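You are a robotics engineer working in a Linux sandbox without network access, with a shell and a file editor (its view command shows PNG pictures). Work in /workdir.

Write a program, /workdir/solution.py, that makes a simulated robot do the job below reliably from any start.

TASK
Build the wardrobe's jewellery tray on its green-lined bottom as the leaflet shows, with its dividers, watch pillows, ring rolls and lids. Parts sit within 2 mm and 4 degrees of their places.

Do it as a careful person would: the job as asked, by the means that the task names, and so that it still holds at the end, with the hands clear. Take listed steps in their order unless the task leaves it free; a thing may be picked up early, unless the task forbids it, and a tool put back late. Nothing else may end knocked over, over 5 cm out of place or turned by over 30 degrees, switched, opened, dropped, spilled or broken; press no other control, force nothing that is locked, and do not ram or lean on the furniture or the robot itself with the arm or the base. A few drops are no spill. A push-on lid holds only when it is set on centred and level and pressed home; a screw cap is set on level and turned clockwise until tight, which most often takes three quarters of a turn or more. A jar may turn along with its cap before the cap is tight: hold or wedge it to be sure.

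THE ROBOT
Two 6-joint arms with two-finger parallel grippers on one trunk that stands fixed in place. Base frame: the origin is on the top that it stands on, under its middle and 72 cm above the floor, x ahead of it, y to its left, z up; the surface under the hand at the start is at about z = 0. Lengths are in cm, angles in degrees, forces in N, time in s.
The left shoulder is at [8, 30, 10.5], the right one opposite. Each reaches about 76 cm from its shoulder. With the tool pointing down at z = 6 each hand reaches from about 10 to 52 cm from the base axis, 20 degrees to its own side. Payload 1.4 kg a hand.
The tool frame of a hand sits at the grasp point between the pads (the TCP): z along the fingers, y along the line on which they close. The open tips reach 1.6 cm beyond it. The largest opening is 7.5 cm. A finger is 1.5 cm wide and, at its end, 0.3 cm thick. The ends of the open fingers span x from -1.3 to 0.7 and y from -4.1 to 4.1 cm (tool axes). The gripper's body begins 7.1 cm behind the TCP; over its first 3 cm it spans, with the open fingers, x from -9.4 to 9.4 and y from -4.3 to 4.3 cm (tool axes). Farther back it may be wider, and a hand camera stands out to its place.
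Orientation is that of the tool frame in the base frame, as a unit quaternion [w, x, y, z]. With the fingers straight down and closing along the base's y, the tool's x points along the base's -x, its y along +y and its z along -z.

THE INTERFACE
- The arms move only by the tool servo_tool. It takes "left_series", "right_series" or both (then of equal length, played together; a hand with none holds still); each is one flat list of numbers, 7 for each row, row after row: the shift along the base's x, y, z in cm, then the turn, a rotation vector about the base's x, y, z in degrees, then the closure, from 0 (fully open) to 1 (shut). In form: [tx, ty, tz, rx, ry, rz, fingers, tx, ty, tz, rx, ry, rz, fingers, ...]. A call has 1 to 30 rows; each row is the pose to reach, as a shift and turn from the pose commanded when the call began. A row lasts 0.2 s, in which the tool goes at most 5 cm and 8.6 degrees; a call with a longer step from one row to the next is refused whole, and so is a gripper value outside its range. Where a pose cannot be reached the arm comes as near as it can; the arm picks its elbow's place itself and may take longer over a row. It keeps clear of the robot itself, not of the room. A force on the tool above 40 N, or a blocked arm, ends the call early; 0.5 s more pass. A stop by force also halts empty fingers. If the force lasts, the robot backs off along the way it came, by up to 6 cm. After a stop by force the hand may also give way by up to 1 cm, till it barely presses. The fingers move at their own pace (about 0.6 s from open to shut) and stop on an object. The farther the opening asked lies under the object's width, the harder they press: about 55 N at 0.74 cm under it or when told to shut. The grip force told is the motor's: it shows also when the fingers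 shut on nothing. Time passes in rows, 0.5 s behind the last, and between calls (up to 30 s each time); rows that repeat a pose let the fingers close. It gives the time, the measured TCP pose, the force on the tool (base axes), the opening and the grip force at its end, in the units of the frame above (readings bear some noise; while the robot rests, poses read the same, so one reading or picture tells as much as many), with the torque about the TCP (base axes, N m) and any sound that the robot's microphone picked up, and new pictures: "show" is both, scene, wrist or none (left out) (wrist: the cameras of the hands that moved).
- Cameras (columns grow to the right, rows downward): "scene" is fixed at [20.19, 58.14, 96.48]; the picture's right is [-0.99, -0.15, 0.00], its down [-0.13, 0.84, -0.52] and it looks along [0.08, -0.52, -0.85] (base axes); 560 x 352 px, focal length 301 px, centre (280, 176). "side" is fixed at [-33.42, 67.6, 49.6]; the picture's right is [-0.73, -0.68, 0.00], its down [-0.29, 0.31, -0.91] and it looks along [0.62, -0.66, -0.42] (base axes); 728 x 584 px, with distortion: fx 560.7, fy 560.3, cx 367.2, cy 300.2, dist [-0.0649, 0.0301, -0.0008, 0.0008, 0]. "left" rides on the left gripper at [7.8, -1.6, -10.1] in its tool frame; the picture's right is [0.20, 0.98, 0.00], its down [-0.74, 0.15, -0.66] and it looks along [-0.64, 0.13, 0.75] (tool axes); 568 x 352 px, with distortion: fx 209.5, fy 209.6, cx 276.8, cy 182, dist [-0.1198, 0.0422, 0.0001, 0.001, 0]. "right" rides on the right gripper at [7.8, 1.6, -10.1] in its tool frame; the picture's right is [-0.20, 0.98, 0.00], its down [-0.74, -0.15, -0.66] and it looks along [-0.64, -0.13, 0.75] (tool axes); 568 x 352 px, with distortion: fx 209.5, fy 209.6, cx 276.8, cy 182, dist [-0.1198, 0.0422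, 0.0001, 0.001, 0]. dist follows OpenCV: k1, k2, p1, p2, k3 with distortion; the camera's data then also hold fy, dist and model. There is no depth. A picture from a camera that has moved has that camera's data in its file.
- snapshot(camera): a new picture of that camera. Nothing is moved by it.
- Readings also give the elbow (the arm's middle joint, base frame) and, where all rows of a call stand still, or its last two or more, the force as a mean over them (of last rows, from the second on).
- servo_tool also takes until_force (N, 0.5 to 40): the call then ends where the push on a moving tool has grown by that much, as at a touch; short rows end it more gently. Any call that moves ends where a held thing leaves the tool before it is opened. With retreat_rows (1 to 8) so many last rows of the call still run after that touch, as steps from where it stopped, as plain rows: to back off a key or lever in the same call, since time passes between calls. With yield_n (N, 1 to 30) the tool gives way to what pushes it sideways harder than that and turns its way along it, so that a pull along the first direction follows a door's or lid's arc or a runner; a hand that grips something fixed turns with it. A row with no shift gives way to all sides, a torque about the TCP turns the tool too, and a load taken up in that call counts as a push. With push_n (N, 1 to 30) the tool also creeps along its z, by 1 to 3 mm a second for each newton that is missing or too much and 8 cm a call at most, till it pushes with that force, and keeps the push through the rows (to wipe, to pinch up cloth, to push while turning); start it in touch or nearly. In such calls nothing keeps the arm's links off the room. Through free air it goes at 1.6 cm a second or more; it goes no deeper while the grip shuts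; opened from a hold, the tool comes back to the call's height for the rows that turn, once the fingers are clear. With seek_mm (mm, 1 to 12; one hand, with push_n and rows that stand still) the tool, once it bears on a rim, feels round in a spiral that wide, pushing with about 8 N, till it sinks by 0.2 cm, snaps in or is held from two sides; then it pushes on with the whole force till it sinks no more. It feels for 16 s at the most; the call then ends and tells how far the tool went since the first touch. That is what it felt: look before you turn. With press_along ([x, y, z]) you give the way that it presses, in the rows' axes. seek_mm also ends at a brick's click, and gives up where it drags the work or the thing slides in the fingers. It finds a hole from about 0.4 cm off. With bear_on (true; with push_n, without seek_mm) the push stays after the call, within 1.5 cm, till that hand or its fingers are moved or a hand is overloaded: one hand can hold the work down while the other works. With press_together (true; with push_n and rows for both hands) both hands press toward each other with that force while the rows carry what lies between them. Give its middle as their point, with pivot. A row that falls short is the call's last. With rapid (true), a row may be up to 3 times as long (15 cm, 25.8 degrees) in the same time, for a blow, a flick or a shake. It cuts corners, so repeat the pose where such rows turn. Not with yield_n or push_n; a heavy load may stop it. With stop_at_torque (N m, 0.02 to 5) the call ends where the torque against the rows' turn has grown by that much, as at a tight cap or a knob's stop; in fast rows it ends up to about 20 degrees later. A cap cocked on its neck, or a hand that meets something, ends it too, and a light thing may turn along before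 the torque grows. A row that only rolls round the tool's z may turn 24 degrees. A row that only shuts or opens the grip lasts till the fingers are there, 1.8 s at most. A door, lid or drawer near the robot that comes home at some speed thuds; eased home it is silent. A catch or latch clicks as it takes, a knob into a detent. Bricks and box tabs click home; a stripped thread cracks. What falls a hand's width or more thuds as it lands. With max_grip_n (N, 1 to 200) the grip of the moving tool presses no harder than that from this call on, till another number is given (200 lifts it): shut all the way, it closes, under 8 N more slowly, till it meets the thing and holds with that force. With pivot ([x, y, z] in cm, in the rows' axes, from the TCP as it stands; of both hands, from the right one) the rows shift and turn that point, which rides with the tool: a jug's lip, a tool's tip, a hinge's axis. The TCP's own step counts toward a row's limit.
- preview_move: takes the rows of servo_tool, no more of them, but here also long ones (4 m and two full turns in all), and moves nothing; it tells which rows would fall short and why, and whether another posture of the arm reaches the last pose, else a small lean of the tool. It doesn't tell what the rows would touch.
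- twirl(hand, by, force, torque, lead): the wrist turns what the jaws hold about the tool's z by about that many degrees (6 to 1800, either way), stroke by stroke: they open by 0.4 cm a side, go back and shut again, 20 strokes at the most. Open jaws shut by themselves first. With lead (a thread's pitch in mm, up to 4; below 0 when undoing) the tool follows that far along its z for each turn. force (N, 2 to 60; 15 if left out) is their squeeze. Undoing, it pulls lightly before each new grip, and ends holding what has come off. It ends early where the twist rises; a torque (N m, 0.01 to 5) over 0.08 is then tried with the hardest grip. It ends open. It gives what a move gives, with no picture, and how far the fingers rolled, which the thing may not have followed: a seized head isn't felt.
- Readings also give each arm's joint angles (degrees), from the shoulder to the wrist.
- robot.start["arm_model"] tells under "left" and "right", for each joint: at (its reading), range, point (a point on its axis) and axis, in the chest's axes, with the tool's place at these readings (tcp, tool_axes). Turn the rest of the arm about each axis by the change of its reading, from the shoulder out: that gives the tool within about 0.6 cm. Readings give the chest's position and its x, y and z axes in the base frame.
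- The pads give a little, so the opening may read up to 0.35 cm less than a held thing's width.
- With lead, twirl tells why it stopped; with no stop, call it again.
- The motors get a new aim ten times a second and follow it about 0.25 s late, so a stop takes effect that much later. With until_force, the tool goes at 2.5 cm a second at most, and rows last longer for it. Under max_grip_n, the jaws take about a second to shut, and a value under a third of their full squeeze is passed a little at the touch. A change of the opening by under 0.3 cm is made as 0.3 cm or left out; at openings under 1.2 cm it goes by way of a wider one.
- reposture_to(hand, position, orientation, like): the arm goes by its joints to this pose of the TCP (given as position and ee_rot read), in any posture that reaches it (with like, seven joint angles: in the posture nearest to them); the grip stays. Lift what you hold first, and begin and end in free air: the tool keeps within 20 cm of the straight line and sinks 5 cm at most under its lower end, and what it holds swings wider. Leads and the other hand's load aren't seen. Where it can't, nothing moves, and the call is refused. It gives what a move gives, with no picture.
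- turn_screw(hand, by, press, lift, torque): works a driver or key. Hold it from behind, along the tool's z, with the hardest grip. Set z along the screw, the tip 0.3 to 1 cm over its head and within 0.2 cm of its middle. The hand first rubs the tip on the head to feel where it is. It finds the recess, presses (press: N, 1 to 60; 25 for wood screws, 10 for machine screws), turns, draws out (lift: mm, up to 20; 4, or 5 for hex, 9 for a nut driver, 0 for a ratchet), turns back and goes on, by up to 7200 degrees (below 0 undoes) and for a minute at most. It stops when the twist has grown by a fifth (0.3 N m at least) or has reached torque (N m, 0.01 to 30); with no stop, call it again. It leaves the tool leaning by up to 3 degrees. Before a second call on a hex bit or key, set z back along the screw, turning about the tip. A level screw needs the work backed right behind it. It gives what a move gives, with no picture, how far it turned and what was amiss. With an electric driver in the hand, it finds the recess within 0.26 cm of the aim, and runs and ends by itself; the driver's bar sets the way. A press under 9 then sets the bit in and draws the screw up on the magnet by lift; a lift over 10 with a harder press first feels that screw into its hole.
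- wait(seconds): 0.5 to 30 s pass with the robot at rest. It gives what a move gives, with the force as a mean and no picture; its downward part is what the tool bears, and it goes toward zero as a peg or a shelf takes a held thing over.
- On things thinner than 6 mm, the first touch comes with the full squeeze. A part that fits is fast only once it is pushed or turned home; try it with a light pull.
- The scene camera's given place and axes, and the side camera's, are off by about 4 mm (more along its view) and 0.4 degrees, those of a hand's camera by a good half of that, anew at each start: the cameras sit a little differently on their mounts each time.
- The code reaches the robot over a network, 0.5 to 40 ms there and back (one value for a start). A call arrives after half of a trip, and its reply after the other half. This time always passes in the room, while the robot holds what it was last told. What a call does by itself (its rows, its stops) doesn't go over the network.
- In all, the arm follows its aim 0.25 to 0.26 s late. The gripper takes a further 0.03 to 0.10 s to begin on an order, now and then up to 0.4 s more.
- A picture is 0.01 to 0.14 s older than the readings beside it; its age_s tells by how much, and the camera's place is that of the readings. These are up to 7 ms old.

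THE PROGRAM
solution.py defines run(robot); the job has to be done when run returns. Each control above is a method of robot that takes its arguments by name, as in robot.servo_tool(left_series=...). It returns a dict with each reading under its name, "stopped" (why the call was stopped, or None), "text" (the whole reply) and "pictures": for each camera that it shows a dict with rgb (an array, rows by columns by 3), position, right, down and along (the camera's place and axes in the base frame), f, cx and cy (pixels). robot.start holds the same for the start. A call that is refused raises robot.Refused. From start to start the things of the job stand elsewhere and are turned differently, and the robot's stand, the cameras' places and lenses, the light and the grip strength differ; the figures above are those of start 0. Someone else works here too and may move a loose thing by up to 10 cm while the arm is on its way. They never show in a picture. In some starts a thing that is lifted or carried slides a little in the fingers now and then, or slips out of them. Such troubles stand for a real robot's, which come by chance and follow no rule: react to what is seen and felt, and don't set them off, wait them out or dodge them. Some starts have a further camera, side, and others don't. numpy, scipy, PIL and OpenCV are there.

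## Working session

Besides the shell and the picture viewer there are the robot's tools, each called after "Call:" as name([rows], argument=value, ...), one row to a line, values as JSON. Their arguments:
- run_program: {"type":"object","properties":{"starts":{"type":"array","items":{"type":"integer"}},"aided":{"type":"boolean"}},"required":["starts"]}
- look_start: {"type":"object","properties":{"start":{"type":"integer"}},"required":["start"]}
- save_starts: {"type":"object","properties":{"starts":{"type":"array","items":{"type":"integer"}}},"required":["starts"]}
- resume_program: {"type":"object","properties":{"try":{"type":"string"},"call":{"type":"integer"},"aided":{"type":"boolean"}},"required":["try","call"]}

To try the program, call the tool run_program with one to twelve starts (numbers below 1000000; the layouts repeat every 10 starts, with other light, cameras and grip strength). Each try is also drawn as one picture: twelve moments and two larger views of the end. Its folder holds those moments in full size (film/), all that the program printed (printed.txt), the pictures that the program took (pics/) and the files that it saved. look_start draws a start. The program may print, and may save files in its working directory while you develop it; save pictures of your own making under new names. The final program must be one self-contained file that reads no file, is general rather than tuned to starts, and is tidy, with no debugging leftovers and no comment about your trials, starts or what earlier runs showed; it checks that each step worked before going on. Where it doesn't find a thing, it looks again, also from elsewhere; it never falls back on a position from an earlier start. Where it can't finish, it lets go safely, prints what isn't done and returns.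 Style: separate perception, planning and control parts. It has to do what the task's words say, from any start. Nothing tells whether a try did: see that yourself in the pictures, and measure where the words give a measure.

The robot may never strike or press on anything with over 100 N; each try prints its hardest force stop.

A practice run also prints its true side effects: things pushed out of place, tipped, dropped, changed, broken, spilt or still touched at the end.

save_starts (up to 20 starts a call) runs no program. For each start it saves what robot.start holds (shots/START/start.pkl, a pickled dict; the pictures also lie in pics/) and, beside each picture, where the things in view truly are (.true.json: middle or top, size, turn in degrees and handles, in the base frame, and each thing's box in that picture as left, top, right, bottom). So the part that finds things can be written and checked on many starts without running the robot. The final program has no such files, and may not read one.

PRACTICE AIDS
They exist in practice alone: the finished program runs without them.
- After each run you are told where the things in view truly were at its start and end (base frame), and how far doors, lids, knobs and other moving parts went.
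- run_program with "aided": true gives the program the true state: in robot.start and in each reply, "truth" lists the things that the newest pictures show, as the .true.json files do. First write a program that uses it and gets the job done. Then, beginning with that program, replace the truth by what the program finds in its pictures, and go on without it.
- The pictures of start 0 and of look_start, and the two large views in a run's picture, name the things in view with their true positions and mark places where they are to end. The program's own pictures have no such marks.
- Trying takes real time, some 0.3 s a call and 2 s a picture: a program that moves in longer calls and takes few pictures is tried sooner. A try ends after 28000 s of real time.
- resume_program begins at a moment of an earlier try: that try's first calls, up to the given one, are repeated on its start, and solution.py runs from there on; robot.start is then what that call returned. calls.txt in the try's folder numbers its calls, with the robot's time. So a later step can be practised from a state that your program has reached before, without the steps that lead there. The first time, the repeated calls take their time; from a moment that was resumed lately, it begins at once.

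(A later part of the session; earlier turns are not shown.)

View /workdir/tmp/a.png

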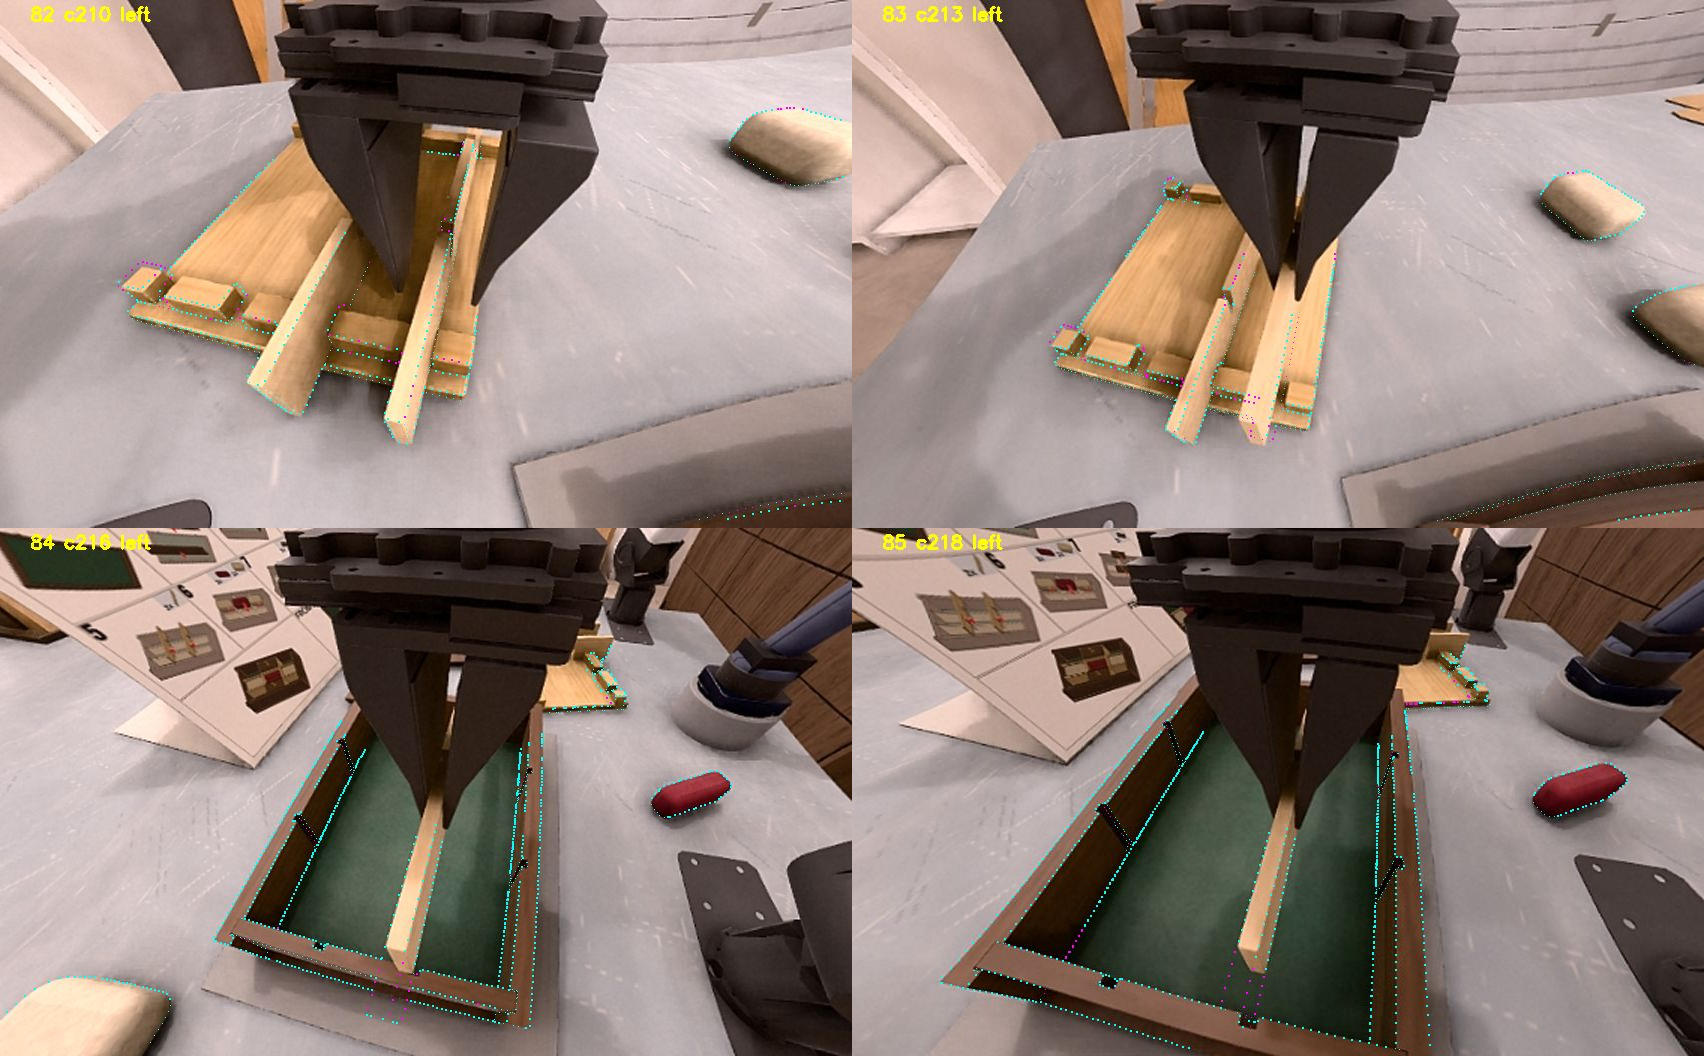

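```bash
cd /workdir; ls; ls src; wc -l src/*.py; cat src/35_tracker.py
```

```text
body.py
build.py
dev
exlib.py
exlib2.py
kin.py
log.txt
pics
runs
shots
solution.py
src
start0
tmp
tools.py
00_head.py
10_kit.py
20_arm_model.py
30_pictures.py
35_tracker.py
40_finder.py
50_planner.py
55_route.py
60_arm.py
65_fitting.py
70_job.py
   115 src/00_head.py
   223 src/10_kit.py
   126 src/20_arm_model.py
   232 src/30_pictures.py
   463 src/35_tracker.py
   398 src/40_finder.py
   173 src/50_planner.py
   325 src/55_route.py
   202 src/60_arm.py
   254 src/65_fitting.py
   379 src/70_job.py
  2890 total


# ======================================================================================
# Perception: tracking the things, the hands and the cameras in one Kalman filter
# ======================================================================================

class Frame:
    """A pose that is estimated relative to its parent's."""

    def __init__(self, tracker, value, spread, parent=None):
        self.value, self.parent = value, parent
        self.slot = tracker.enrol(self, spread)

    def moved(self, value, step):
        return nudge(value, step)

    @property
    def pose(self):
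        return self.parent.pose @ self.value if self.parent else self.value

    def jacobian(self, size):
        """The frame's twist about the base origin for a change of each state."""
        J = self.parent.jacobian(size) if self.parent else np.zeros((6, size))
        axes = self.parent.pose[:3, :3] if self.parent else np.eye(3)
        J[:, self.slot] += screws(axes, self.pose[:3, 3])
        return J


class Body(Frame):
    """A thing in the room."""

    def __init__(self, tracker, kind):
        super().__init__(tracker, np.eye(4), np.zeros(6))
        self.kind, self.shape = kind, SHAPES[kind]
        self.known, self.place = False, None
        self.evidence = np.zeros(4)     # for each way round that a board may be

    @property
    def middle(self):
        return apply(self.pose, self.shape.middle)

    @property
    def is_held(self):
        return isinstance(self.parent, Hand)

    @property
    def length_axis(self):
        """The direction of its length, or of the tray's if it is part of that."""
        return (self.parent if isinstance(self.parent, Body) else self).pose[:3, X]

    def includes(self, other):
        return self in (other, other.parent)


class Hand(Frame):
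    """Where a tool truly is: the motors' readings, corrected by errors that are estimated."""
    BASE, OFFSET, SAG, PLAY = slice(0, 6), slice(6, 12), slice(12, 15), slice(15, 21)
    PLAY_SPREAD = np.array([.13, .07, .07, .08, .1, .12])

    def __init__(self, tracker, start, side):
        spread = np.r_[1, 1, .4, .8, .8, .8, [2] * 6, [.6] * 3, self.PLAY_SPREAD]
        super().__init__(tracker, np.zeros(len(spread)), spread)
        self.side, self.chain = side, Chain(start, side)
        self.joints = self.chain.inverse(read_pose(start, side))
        self.opening = start[side + '_gripper_width']

    def moved(self, value, step):
        return value + step

    def levers(self, q):
        """How far the hand's weight is out from each pitch joint, in arm lengths."""
        links = self.chain.links(q * (0, 1, 1, 1, 1, 1))
        weight = links[5][..., X, 3] + 3 * links[5][..., X, Z]
        return np.stack([weight - link[..., X, 3] for link in links[1:4]], -1) / 30

    def bend(self, q):
        """How far the joints lie from their readings, but for their play."""
        return self.value[self.OFFSET] + (self.value[self.SAG] * self.levers(q)) @ np.eye(6)[1:4]

    def stand(self):
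        """How the whole arm is displaced."""
        return nudge(pose(self.chain.base), self.value[self.BASE]) @ pose(-self.chain.base)

    def true_joints(self):
        return self.joints + self.bend(self.joints) + self.value[self.PLAY]

    @property
    def pose(self):
        return self.stand() @ self.chain.forward(self.true_joints())

    def readings_for(self, poses):
        """The joint readings at which the tool truly has these poses."""
        q = self.chain.inverse(inv(self.stand()) @ poses)
        return q - self.bend(q - self.value[self.OFFSET])

    def pose_at(self, q):
        """The true tool pose at joint readings."""
        return self.stand() @ self.chain.forward(q + self.bend(q))

    def balls_at(self, q):
        return apply(self.stand(), self.chain.balls(q + self.bend(q)))

    def jacobian(self, size):
        links = self.stand() @ np.array(self.chain.links(self.true_joints())[:6])
        axes = links[range(6), :3, (Z, Y, Y, Y, X, Z)] * np.array([-1, 1, 1, 1, -1, -1])[:, None]
        joints = np.c_[np.radians(np.cross(links[:, :3, 3], axes)), axes].T
        J = np.zeros((6, size))
        J[:, self.slot] = np.c_[screws(np.eye(3), links[0, :3, 3]), joints,
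                                joints[:, 1:4] * self.levers(self.joints), joints]
        return J


class Support(namedtuple('Support', 'expected share expected_along share_along')):
    """How many edge points of a body a view should show and the share that it does; and the
    same for those points that tell where it is along its length."""

    @property
    def poor(self):
        return self.share < .35 or self.expected_along > 8 and self.share_along < .2

    @property
    def good(self):
        return self.share > .7 and (self.expected_along < 8 or self.share_along > .45)


def support_of(edges, index, axis):
    worth = edges.worth * (edges.owner == index)
    along = worth * ((edges.slopes @ axis) ** 2 > .3 * (edges.slopes ** 2).sum(1))
    return Support(*[v for w in (worth, along)
                     for v in (w.sum(), w @ edges.met / (w.sum() + 1e-9))])


def pooled(supports):
    counts, shares = np.array(supports).reshape(-1, 2, 2).T
    return Support(*np.c_[counts.sum(1), (counts * shares).sum(1) / (counts.sum(1) + 1e-9)].ravel())


def joint_support(support, body):
    """The support of a body together with the parts that are in it."""
    return pooled([seen for part, seen in support.items() if body.includes(part)])


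def best_shift(scores, start, basis, rng):
    """The mix of the basis' columns, each with a unit prior, that moves edge points from
    their start offsets onto the best scores. Narrows down a cloud of random mixes."""
    rows, middle = np.arange(len(scores))[:, None], scores.shape[1] // 2
    cloud = 1.4 * rng.normal(size=(basis.shape[1], 1500))
    sizes = norm(basis, axis=0) / np.sqrt(len(scores)) + 1e-6
    for blur in np.geomspace(max(1, .3 * norm(sizes)), .8, 4):
        width = int(6 * blur)
        bell = np.exp(-.5 * (np.arange(-width, width + 1) / (2 * blur)) ** 2)
        smooth = ndimage.grey_dilation(np.log(scores + 1e-3), structure=np.log(bell)[None])
        where = np.rint(middle + 2 * (start[:, None] + basis @ cloud)).astype(int)
        merit = np.exp(smooth)[rows, np.clip(where, 0, 2 * middle)].sum(0) \
            / np.sqrt(len(scores)) - .15 * (cloud ** 2).sum(0)
        elite = cloud[:, np.argsort(-merit)[:30]]
        spread = np.minimum(.6, .7 * blur / sizes)[:, None]
        cloud = np.c_[elite, np.tile(elite, 20) + spread * rng.normal(size=(len(elite), 600))]
    return elite[:, 0]


class Tracker:
    """Fits the models of all things to the edges in each new picture."""

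    def __init__(self, start):
        self.covariance, self.frames = np.zeros((0, 0)), []
        self.stock = [Body(self, kind) for kind in SHAPES for _ in range(1 + (kind in PLACES))]
        self.hands = {side: Hand(self, start, side) for side in SIDES}
        self.cameras, self.lenses, self.whites = {}, {}, {}
        for name, picture in start['pictures'].items():
            if name in SIDES:
                mount = inv(read_pose(start, name)) @ camera_pose(picture)
                self.cameras[name] = Frame(self, mount, [.2] * 3 + [.25] * 3, self.hands[name])
                lens = self.lenses[name] = View(picture, [])
                lens.pose = np.eye(4)
                lens.hide(alone(gripper_shape(name, FULL_OPENING), inv(mount)))
            else:
                self.cameras[name] = Frame(self, camera_pose(picture), [.5] * 3 + [.35] * 3)

    @property
    def size(self):
        return len(self.covariance)

    @property
    def bases(self):
        return [hand.chain.base for hand in self.hands.values()]

    @property
    def bodies(self):
        """The things whose places are known."""
        return [body for body in self.stock if body.known and getattr(body.parent, 'known', True)]

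    @property
    def resting(self):
        return [body for body in self.bodies if not body.is_held]

    def all(self, kind):
        return [body for body in self.bodies if body.kind == kind]

    @property
    def tray(self):
        return next(body for body in self.stock if body.kind == BOTTOM)

    def whole(self, kind):
        """The shape of a kind of thing; the tray's with the parts that are in it."""
        parts = [body for body in self.stock if body.parent is self.tray and kind == BOTTOM]
        more = [Solid(apply(part.value, solid.cloud), solid.material)
                for part in parts for solid in part.shape.solids]
        return Shape(SHAPES[kind].solids + more) if more else SHAPES[kind]

    def held_by(self, side):
        return next((body for body in self.bodies if body.parent is self.hands[side]), None)

    def lost(self, *kinds):
        return [body for body in self.stock if body.kind in kinds and not body.known]

    def enrol(self, frame, spread):
        slot = slice(self.size, self.size + len(spread))
        self.frames.append(frame)
        self.covariance = np.pad(self.covariance, (0, len(spread)))
        self.loosen(slot, spread)
        return slot

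    def loosen(self, slot, spread):
        """Adds doubt to some states."""
        self.covariance[slot, slot] += np.diag(np.square(spread, dtype=float))

    def forget(self, slot, spread):
        """Drops all that was known of some states."""
        self.covariance[slot, :] = self.covariance[:, slot] = 0
        self.loosen(slot, spread)

    def put(self, body, value, spread, parent=None):
        """Starts anew from a guess at a body's pose."""
        body.value, body.parent, body.known, body.evidence = value, parent, True, np.zeros(4)
        self.forget(body.slot, spread)

    def lose(self, body):
        """Takes a body as gone from where it was."""
        body.value, body.parent, body.place, body.known = body.pose, None, None, False

    def attach(self, body, parent, spread):
        """Lets a body move with another frame from now on, or with none."""
        old, T = body.jacobian(self.size), body.pose
        body.parent, body.value = parent, inv(parent.pose) @ T if parent else T
        carried = body.jacobian(self.size)
        own = carried[:, body.slot].copy()
        carried[:, body.slot] = 0
        change = np.eye(self.size)
        change[body.slot] = np.linalg.solve(own, old - carried)
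        self.covariance = change @ self.covariance @ change.T
        self.loosen(body.slot, spread)

    def seat_of(self, body):
        """The seat in which a resting body lies, or None."""
        if self.tray.known and body.kind in PLACES:
            return seat_of(body.kind, inv(self.tray.pose) @ body.pose)
        return None

    def note_places(self):
        """Takes the parts that lie in a seat as belonging to the tray, and no others."""
        for body in self.resting:
            if self.tray.known and body.kind in PLACES:
                body.place = self.seat_of(body)
                self.attach(body, None if body.place is None else self.tray, np.zeros(6))
                if body.place is not None and body.kind in IN_GROOVES:
                    along = (inv(body.place) @ body.value)[X, 3]
                    body.value = body.value @ shift(np.clip(along, -.15, .15) - along)

    def unsettle(self, body, amount, slide=1):
        """Adds the doubt that a thing has moved: where it rests, or along the pads that hold it,
        in which it may slide and swing; a lid may also twist about its round knob."""
        if body.is_held:
            swing = np.r_[np.radians(np.cross((0, 1, 0), body.value[:3, 3])), 0, 1, 0]
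            twist = np.r_[0, 0, 0, body.value[:3, Z]] * (body.kind == LID)
            ways = np.c_[np.eye(6)[:, (X, Z)] * (2 * slide, slide), 6 * swing, 12 * twist]
            self.covariance[body.slot, body.slot] += amount ** 2 * ways @ ways.T
            self.loosen(body.slot, amount * np.array([0, .2, 0, 8, 0, 4]) * (body.kind in CUSHIONS))
        else:
            level = (1, 1, 1, 5, 5, 5) if body.parent else (1, 1, .05, .7, .7, 6)
            self.loosen(body.slot, amount * np.array(level))

    def follow(self, reply, loaded=False):
        """Takes in the readings after a move."""
        self.assume({side: (hand.chain.inverse(read_pose(reply, side)),
                            reply[side + '_gripper_width'])
                     for side, hand in self.hands.items()}, loaded)

    def stance(self):
        return {side: (hand.joints, hand.opening) for side, hand in self.hands.items()}

    def assume(self, stance, loaded=False):
        """Sets the joints and openings of both hands; each move adds doubt."""
        for side, hand in self.hands.items():
            travel = np.abs(stance[side][0] - hand.joints).max()
            hand.joints, hand.opening = stance[side]
            if travel > .1:
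                offset, play = (slice(hand.slot.start + part.start, hand.slot.start + part.stop)
                                for part in (hand.OFFSET, hand.PLAY))
                self.loosen(offset, np.full(6, .012 * np.sqrt(travel)))
                self.forget(play, hand.PLAY_SPREAD * (2.5 if loaded else 1))
                hand.value[hand.PLAY] = 0

    def relative_rows(self, body, other, points, directions):
        """How points of a body move along directions against another frame, for each state."""
        J = body.jacobian(self.size) - (other.jacobian(self.size) if other else 0)
        return np.c_[directions, np.radians(np.cross(points, directions))] @ J

    def constrain(self, body, other, points, axis, level, spread):
        """Takes in that points of a body lie at a level on an axis of another frame."""
        frame = other.pose if other else np.eye(4)
        points = apply(body.pose, points)
        J = self.relative_rows(body, other, points, np.tile(frame[:3, axis], (len(points), 1)))
        error = apply(inv(frame), points)[:, axis] - level
        gain = self.covariance @ J.T @ inv(J @ self.covariance @ J.T + spread ** 2 * np.eye(len(J)))
        self.set_state(self.state(), -gain @ error)
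        self.covariance -= gain @ J @ self.covariance

    def state(self):
        return [frame.value for frame in self.frames]

    def set_state(self, state, step):
        for frame, value in zip(self.frames, state):
            frame.value = frame.moved(value, step[frame.slot])

    def scene(self, camera, bodies):
        """Some bodies, then the robot as it stands."""
        things, balls = [(body.shape, body.pose) for body in bodies], []
        for side, hand in self.hands.items():
            things.append((gripper_shape(side, hand.opening), hand.pose))
            arm = np.c_[hand.balls_at(hand.joints), BALL_RADII]
            balls.append(arm[LINK_BALLS[:, 0] < 3] if side == camera else arm)
        return Scene(things, np.vstack(balls + [MAST_BALLS]))

    def view(self, camera, picture):
        view = View(picture, self.whites.setdefault(camera, []))
        view.camera, view.pose, view.stance = camera, self.cameras[camera].pose, self.stance()
        self.mask(view)
        return view

    def mask(self, view):
        """Marks what the robot and its loads hide in a view."""
        view.robot = self.scene(view.camera, [body for body in self.bodies if body.is_held])
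        view.hide(view.robot)

    def linearise(self, view):
        """The edges to expect in a view, and how each state would move them, in pixels."""
        camera = self.cameras[view.camera]
        view.pose = camera.pose
        edges = expected_edges(view, self.scene(view.camera, self.bodies), len(self.bodies))
        if edges is None:
            return None, None
        edges.slopes, J = view.slopes(edges), np.zeros((len(edges.uv), self.size))
        for index, body in enumerate(self.bodies):
            if (own := edges.owner == index).any():
                J[own] = self.relative_rows(body, camera, edges.point[own], edges.slopes[own])
        return edges, J

    def search(self, view):
        """A first step for a view: the camera and then each doubtful body is tried in many
        poses, and takes the one that meets the most edges."""
        step, rng = np.zeros(self.size), np.random.default_rng(0)
        edges, J = self.linearise(view)
        if edges is None:
            return step
        doubt = np.sqrt(np.maximum(((J @ self.covariance) * J).sum(1), 0))
        reach = int(np.clip(3 * np.percentile(doubt, 98), 3, 40))
        scores = edge_scores(view, edges, reach)[0].astype(np.float32)
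        camera = self.cameras[view.camera]
        frames = [camera.parent] * bool(camera.parent) + [camera]
        groups = [(np.r_[tuple(f.slot for f in frames)], edges.worth > .5)]
        for body in self.bodies:
            own = np.array([body.includes(part) for part in self.bodies])[edges.owner]
            groups.append((np.r_[body.slot], (edges.worth > .5) & own))
        for states, rows in groups:
            values, vectors = np.linalg.eigh(self.covariance[np.ix_(states, states)])
            root = vectors * np.sqrt(np.maximum(values, 0))
            if rows.sum() < 6:
                continue
            u, sizes, v = np.linalg.svd(J[rows][:, states] @ root, full_matrices=False)
            if norm(sizes) / np.sqrt(rows.sum()) > 1:
                best = best_shift(scores[rows], J[rows] @ step, (u * sizes)[:, :6], rng)
                step[states] += root @ v[:6].T @ best
        return step

    def observe(self, view):
        """Fits everything to a view. Tells for each body how many edge points should show
        and what share of them does."""
        for body in self.bodies:
            self.loosen(body.slot, [.004] * 3 + [.02] * 3)
        state, prior, step = self.state(), self.covariance, self.search(view)
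        support = {body: Support(0, 0, 0, 0) for body in self.bodies}
        for reach in (4, 2.5, 2):
            self.set_state(state, step)
            edges, J = self.linearise(view)
            if edges is None:
                self.set_state(state, 0 * step)
                return support
            scores, exact = edge_scores(view, edges, reach)
            best = np.arange(len(J)), (scores * np.exp(-.8 * (exact / reach) ** 2)).argmax(1)
            trust, target = scores[best], exact[best] + J @ step
            believed = np.array([reach > 2 or s.share > .35 for s in support.values()])[edges.owner]
            weight = trust * edges.worth * believed / (1 if view.camera in SIDES else 6)
            for tolerance in np.geomspace(.7 * reach, .7, 4):
                weighted = J.T * (weight / (1 + ((J @ step - target) / tolerance) ** 2) ** 2)
                gain = np.linalg.solve(np.eye(self.size) + prior @ (weighted @ J), prior)
                step = gain @ (weighted @ target)
            edges.met = np.minimum(1, 2 * trust) * np.exp(-.5 * (J @ step - target) ** 2)
            support = {body: support_of(edges, index, body.length_axis)
                       for index, body in enumerate(self.bodies)}
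        self.set_state(state, step)
        self.covariance = (gain + gain.T) / 2
        for body, seen in support.items():
            if body.parent is None and body.kind != BOTTOM and seen.expected > 5:
                self.loosen(body.slot, max(0, .75 - seen.share) * np.array([.6, .6, 0, 0, 0, 3]))
        view.pose, view.edges = self.cameras[view.camera].pose, edges
        return support

    def is_pierced(self, body):
        """Whether a held body would have slid so far that the fingertips are inside it."""
        tips = apply(inv(body.value), finger_points(body.parent.opening + 1) - (0, 0, .2))
        return any(solid.distance(tips).min() < 0 for solid in body.shape.solids)

    def refit(self, view, body, amounts, guesses=()):
        """Fits everything to a view, granting that one body has moved by ever greater amounts,
        and then that it lies in some other poses, for as long as it fits badly. Keeps the first
        fit that is about as good as any."""
        state, prior, fits = self.state(), self.covariance, []
        for value, amount in [(body.value, amount) for amount in amounts] \
                + [(guess, amounts[-1]) for guess in guesses]:
            self.set_state(state, np.zeros(self.size))
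            self.covariance, body.value = prior.copy(), value
            self.unsettle(body, amount)
            support = self.observe(view)
            seen = joint_support(support, body)
            wrong = seen.poor or body.is_held and self.is_pierced(body)
            merit = seen.share - .08 * len(fits) - .3 * wrong
            fits.append((merit, self.state(), self.covariance, support))
            if seen.good and not wrong:
                break
        _, state, self.covariance, support = max(fits, key=lambda fit: fit[0])
        self.set_state(state, np.zeros(self.size))
        view.pose = self.cameras[view.camera].pose
        return support

    def review(self, views):
        """Fits everything to earlier views, those that show the most first. Tells for each body
        how all of them together support it."""
        now, kept = self.stance(), self.covariance.copy()

        def worth(view):
            self.assume(view.stance)
            edges = self.linearise(view)[0]
            return view.camera not in SIDES, 0 if edges is None else edges.worth.sum()

        order, supports = sorted(views, key=worth, reverse=True), []
        self.covariance = kept
        for view in order:
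            self.assume(view.stance)
            supports.append(self.observe(view))
            self.mask(view)
        self.assume(now)
        return {body: pooled([support[body] for support in supports]) for body in self.bodies}
```

```bash
cd /workdir; cat src/60_arm.py
```

```text
# ======================================================================================
# Control: one arm
# ======================================================================================

ROW_SHIFT, ROW_TURN = 4.3, 7.5      # the longest step from one row to the next
GRIP_FORCE = {ROLL: 12, PILLOW: 12}

# Shaking the joints by this much from row to row frees them from their friction.
SHAKE = np.array([.6, 1.4, -1.4, .9, .8, .8])


def row_lengths(poses, start):
    """How far poses are from a start, in longest rows."""
    turns = Rotation.from_matrix(poses[:, :3, :3] @ start[:3, :3].T).magnitude()
    return np.maximum(norm(poses[:, :3, 3] - start[:3, 3], axis=1) / ROW_SHIFT,
                      np.degrees(turns) / ROW_TURN)


def snapshot(robot, tracker, camera):
    return tracker.view(camera, robot.snapshot(camera=camera)['pictures'][camera])


class Arm:
    """Moves a tool to where it truly has to be, grips, and looks through its camera."""

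    def __init__(self, robot, planner, side):
        self.robot, self.planner, self.side = robot, planner, side
        self.tracker, self.hand = planner.tracker, planner.tracker.hands[side]
        self.commanded, self.opening = read_pose(robot.start, side), self.hand.opening
        self.grasp, self.taken_from, self.setbacks = None, None, 0

    @property
    def load(self):
        return self.tracker.held_by(self.side)

    def posture(self):
        """The posture last commanded."""
        return self.hand.chain.inverse(self.commanded)

    def aim(self):
        """The true pose that the last command stands for."""
        return self.hand.pose_at(self.posture())

    def series(self, poses, opening):
        """The rows that lead from the commanded pose through some poses."""
        closure = np.clip(1 - opening / FULL_OPENING, 0, 1)
        rows = [np.r_[difference(T, self.commanded), closure] for T in poses]
        return {self.side + '_series': np.ravel(rows).tolist()}

    def play(self, postures, touching=False, **options):
        """Runs through postures, a row for each or more where it takes that."""
        poses, last = [], self.commanded
        for T in self.hand.chain.forward(
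                np.clip(postures, *(self.hand.chain.limits + (.2, -.2)).T)):
            count = int(row_lengths(T[None], last)[0] - 1e-3) + 1
            poses += list(between(last, T, np.linspace(0, 1, count + 1)[1:]))
            last = T
        while poses:
            turns = [norm(difference(T, self.commanded)[3:]) for T in poses[:30]]
            count = (np.maximum.accumulate(turns) < 120).sum()
            reply = self.robot.servo_tool(**self.series(poses[:count], self.opening), show='none',
                                          **options)
            self.tracker.follow(reply, touching)
            self.commanded, poses = poses[count - 1], poses[count:]
            if reply['stopped'] or 'out of reach' in reply['text']:
                self.commanded = read_pose(reply, self.side)
                raise Trouble(f'the {self.side} arm was stopped: '
                              f'{reply["stopped"] or "out of reach"}')

    def would_pass(self, postures, opening):
        """Whether the robot says that it would let the arm go to and through some postures."""
        way = self.planner.path(self.side, postures[0])
        way = np.vstack([way[np.linspace(0, len(way) - 1, 20).astype(int)], postures[1:]])
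        reply = self.robot.preview_move(**self.series(self.hand.chain.forward(way), opening))
        return 'fall short' not in reply['text']

    def postures_for(self, poses):
        q, margin = self.planner.reach(self.side, np.asarray(poses))
        if margin.min() < -.8:
            raise Trouble(f'the {self.side} arm does not reach')
        return q

    def travel(self, goal):
        """Goes to a posture by a clear way."""
        way = self.planner.path(self.side, goal)
        poses, last, stops = self.hand.chain.forward(way), self.commanded, []
        while not stops or stops[-1] < len(way) - 1:
            first = stops[-1] + 1 if stops else 0
            pace = min(1, .3 + .25 * len(stops), .3 + .06 * (len(way) - first))
            within = np.cumsum(row_lengths(poses[first:], last) > pace) == 0
            stops.append(first + max(0, within.sum() - 1))
            last = poses[stops[-1]]
        self.play(way[stops])

    def travel_over(self, T, heights):
        """Goes by a clear way to above a pose, by the first of some heights that it reaches."""
        self.travel(self.postures_for(self.planner.highest(self.side, T, heights)))

    def is_parked(self):
        return np.abs(self.hand.joints - self.planner.rest(self.side)).max() < 5

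    def park(self):
        if not self.is_parked():
            self.travel(self.planner.rest(self.side))

    def lead(self, poses, touching=True):
        """Leads the tool through poses, a row for each, with the joints shaken loose."""
        q = self.postures_for(poses)
        swings = np.linspace(*(.7, .4) if touching else (1, .25), len(q)) \
            * (-1) ** np.arange(len(q))
        self.play(np.vstack([q + np.outer(swings, SHAKE), q[-1]]), touching)

    def ease_to(self, T, pace=.8, rows_to_settle=1, touching=False):
        """Goes straight to a pose, by so many cm a row."""
        step = difference(T, self.aim())
        count = 1 + int(max(norm(step[:3]), norm(step[3:]) / 4) / pace)
        shares = np.r_[np.linspace(0, 1, count + 1)[1:], np.ones(rows_to_settle)]
        self.lead(between(self.aim(), T, shares), touching)

    def settle_at(self, T):
        """Comes to rest at a pose in free air; later commands make up for how far it fell short."""
        self.ease_to(T, rows_to_settle=8)
        self.commanded = self.hand.chain.forward(.4 * self.posture() + .6 * self.hand.joints)

    def relax(self):
        """Stops pressing on whatever the hand touches."""
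        self.ease_to(self.hand.pose, rows_to_settle=3, touching=True)

    def lift(self, heights=(7, 6, 5, 3.5, 2.2)):
        self.ease_to(self.planner.highest(self.side, self.aim(), heights))

    def withdraw(self, distance):
        """Draws the fingers back along themselves, as far as the arm allows."""
        self.ease_to(self.planner.first_reached(self.side, [
            self.aim() @ shift(z=-share * distance) for share in (1, .8, .6, .4, 0)]))

    def grip(self, opening, **options):
        self.opening = min(opening, FULL_OPENING)
        self.play([self.posture()] * 4, **options)

    def view(self):
        return snapshot(self.robot, self.tracker, self.side)

    def close_on(self, body, grasp):
        """Grips a part that is between the fingers."""
        soft = body.kind in GRIP_FORCE
        self.grip(0, max_grip_n=GRIP_FORCE.get(body.kind, 200))
        if abs(self.hand.opening - grasp.width + .15) > (.9 if soft else .35):
            if not body.parent:
                self.tracker.lose(body)
            raise Trouble(f'the fingers missed the {body.kind}')
        self.grasp, self.taken_from, self.setbacks = grasp, body.pose, 0

    def take_over(self, body):
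        """Takes the gripped part as moving with the hand, and as lying square between the pads."""
        on_knob = body.kind == LID and self.grasp.use != PASS
        self.tracker.attach(body, self.hand, [.1, .5, .05, 5, .5, .5 if on_knob else 4])
        between_pads = [(0, 0, 0), (0, 0, 4)] if on_knob else \
            apply(squared(self.grasp).pose, [(0, 0, 2), (-4, 0, -2), (4, 0, -2)])
        askew = np.median(np.abs(self.grasp.pose[:3, Y]))
        self.tracker.constrain(body, self.hand, between_pads, Y, 0,
                               .08 + 1.5 * askew if body.kind in CUSHIONS else .015)
        body.place = None

    def hold(self):
        """The grasp as it has turned out."""
        return self.grasp._replace(pose=inv(self.load.value))

    def is_empty(self):
        return self.hand.opening < self.grasp.width / 2

    def see_hold(self, slip):
        """Looks how the part lies between the fingers now, where it may have slipped so far."""
        if self.is_empty():
            raise Trouble(f'the {self.load.kind} has slipped out')
        return self.tracker.refit(self.view(), self.load, (slip, .3, 1))

    def check_hold(self, slip=.07):
        """Makes sure that it is known how the part lies between the fingers."""
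        support = self.see_hold(slip)
        if support[self.load].poor:
            raise Trouble(f'the {self.load.kind} has shifted in the fingers')
        return support

    def let_go(self, parent, spare):
        """Opens the fingers by so much; the part then stays with another frame, or with none."""
        self.tracker.attach(self.load, parent, [.1, .1, .2, 1, 1, 1])
        self.grip(self.hand.opening + spare)

    def get_clear(self):
        """Gets out of whatever the hand was at, with its part if it still has it."""
        self.grip(self.opening)
        if self.load and self.is_empty():
            self.tracker.lose(self.load)
        if not self.load and self.opening == 0:
            self.grip(self.hand.opening + 1)
        if self.load:
            self.lift()
        elif not self.is_parked():
            self.withdraw(4)
```

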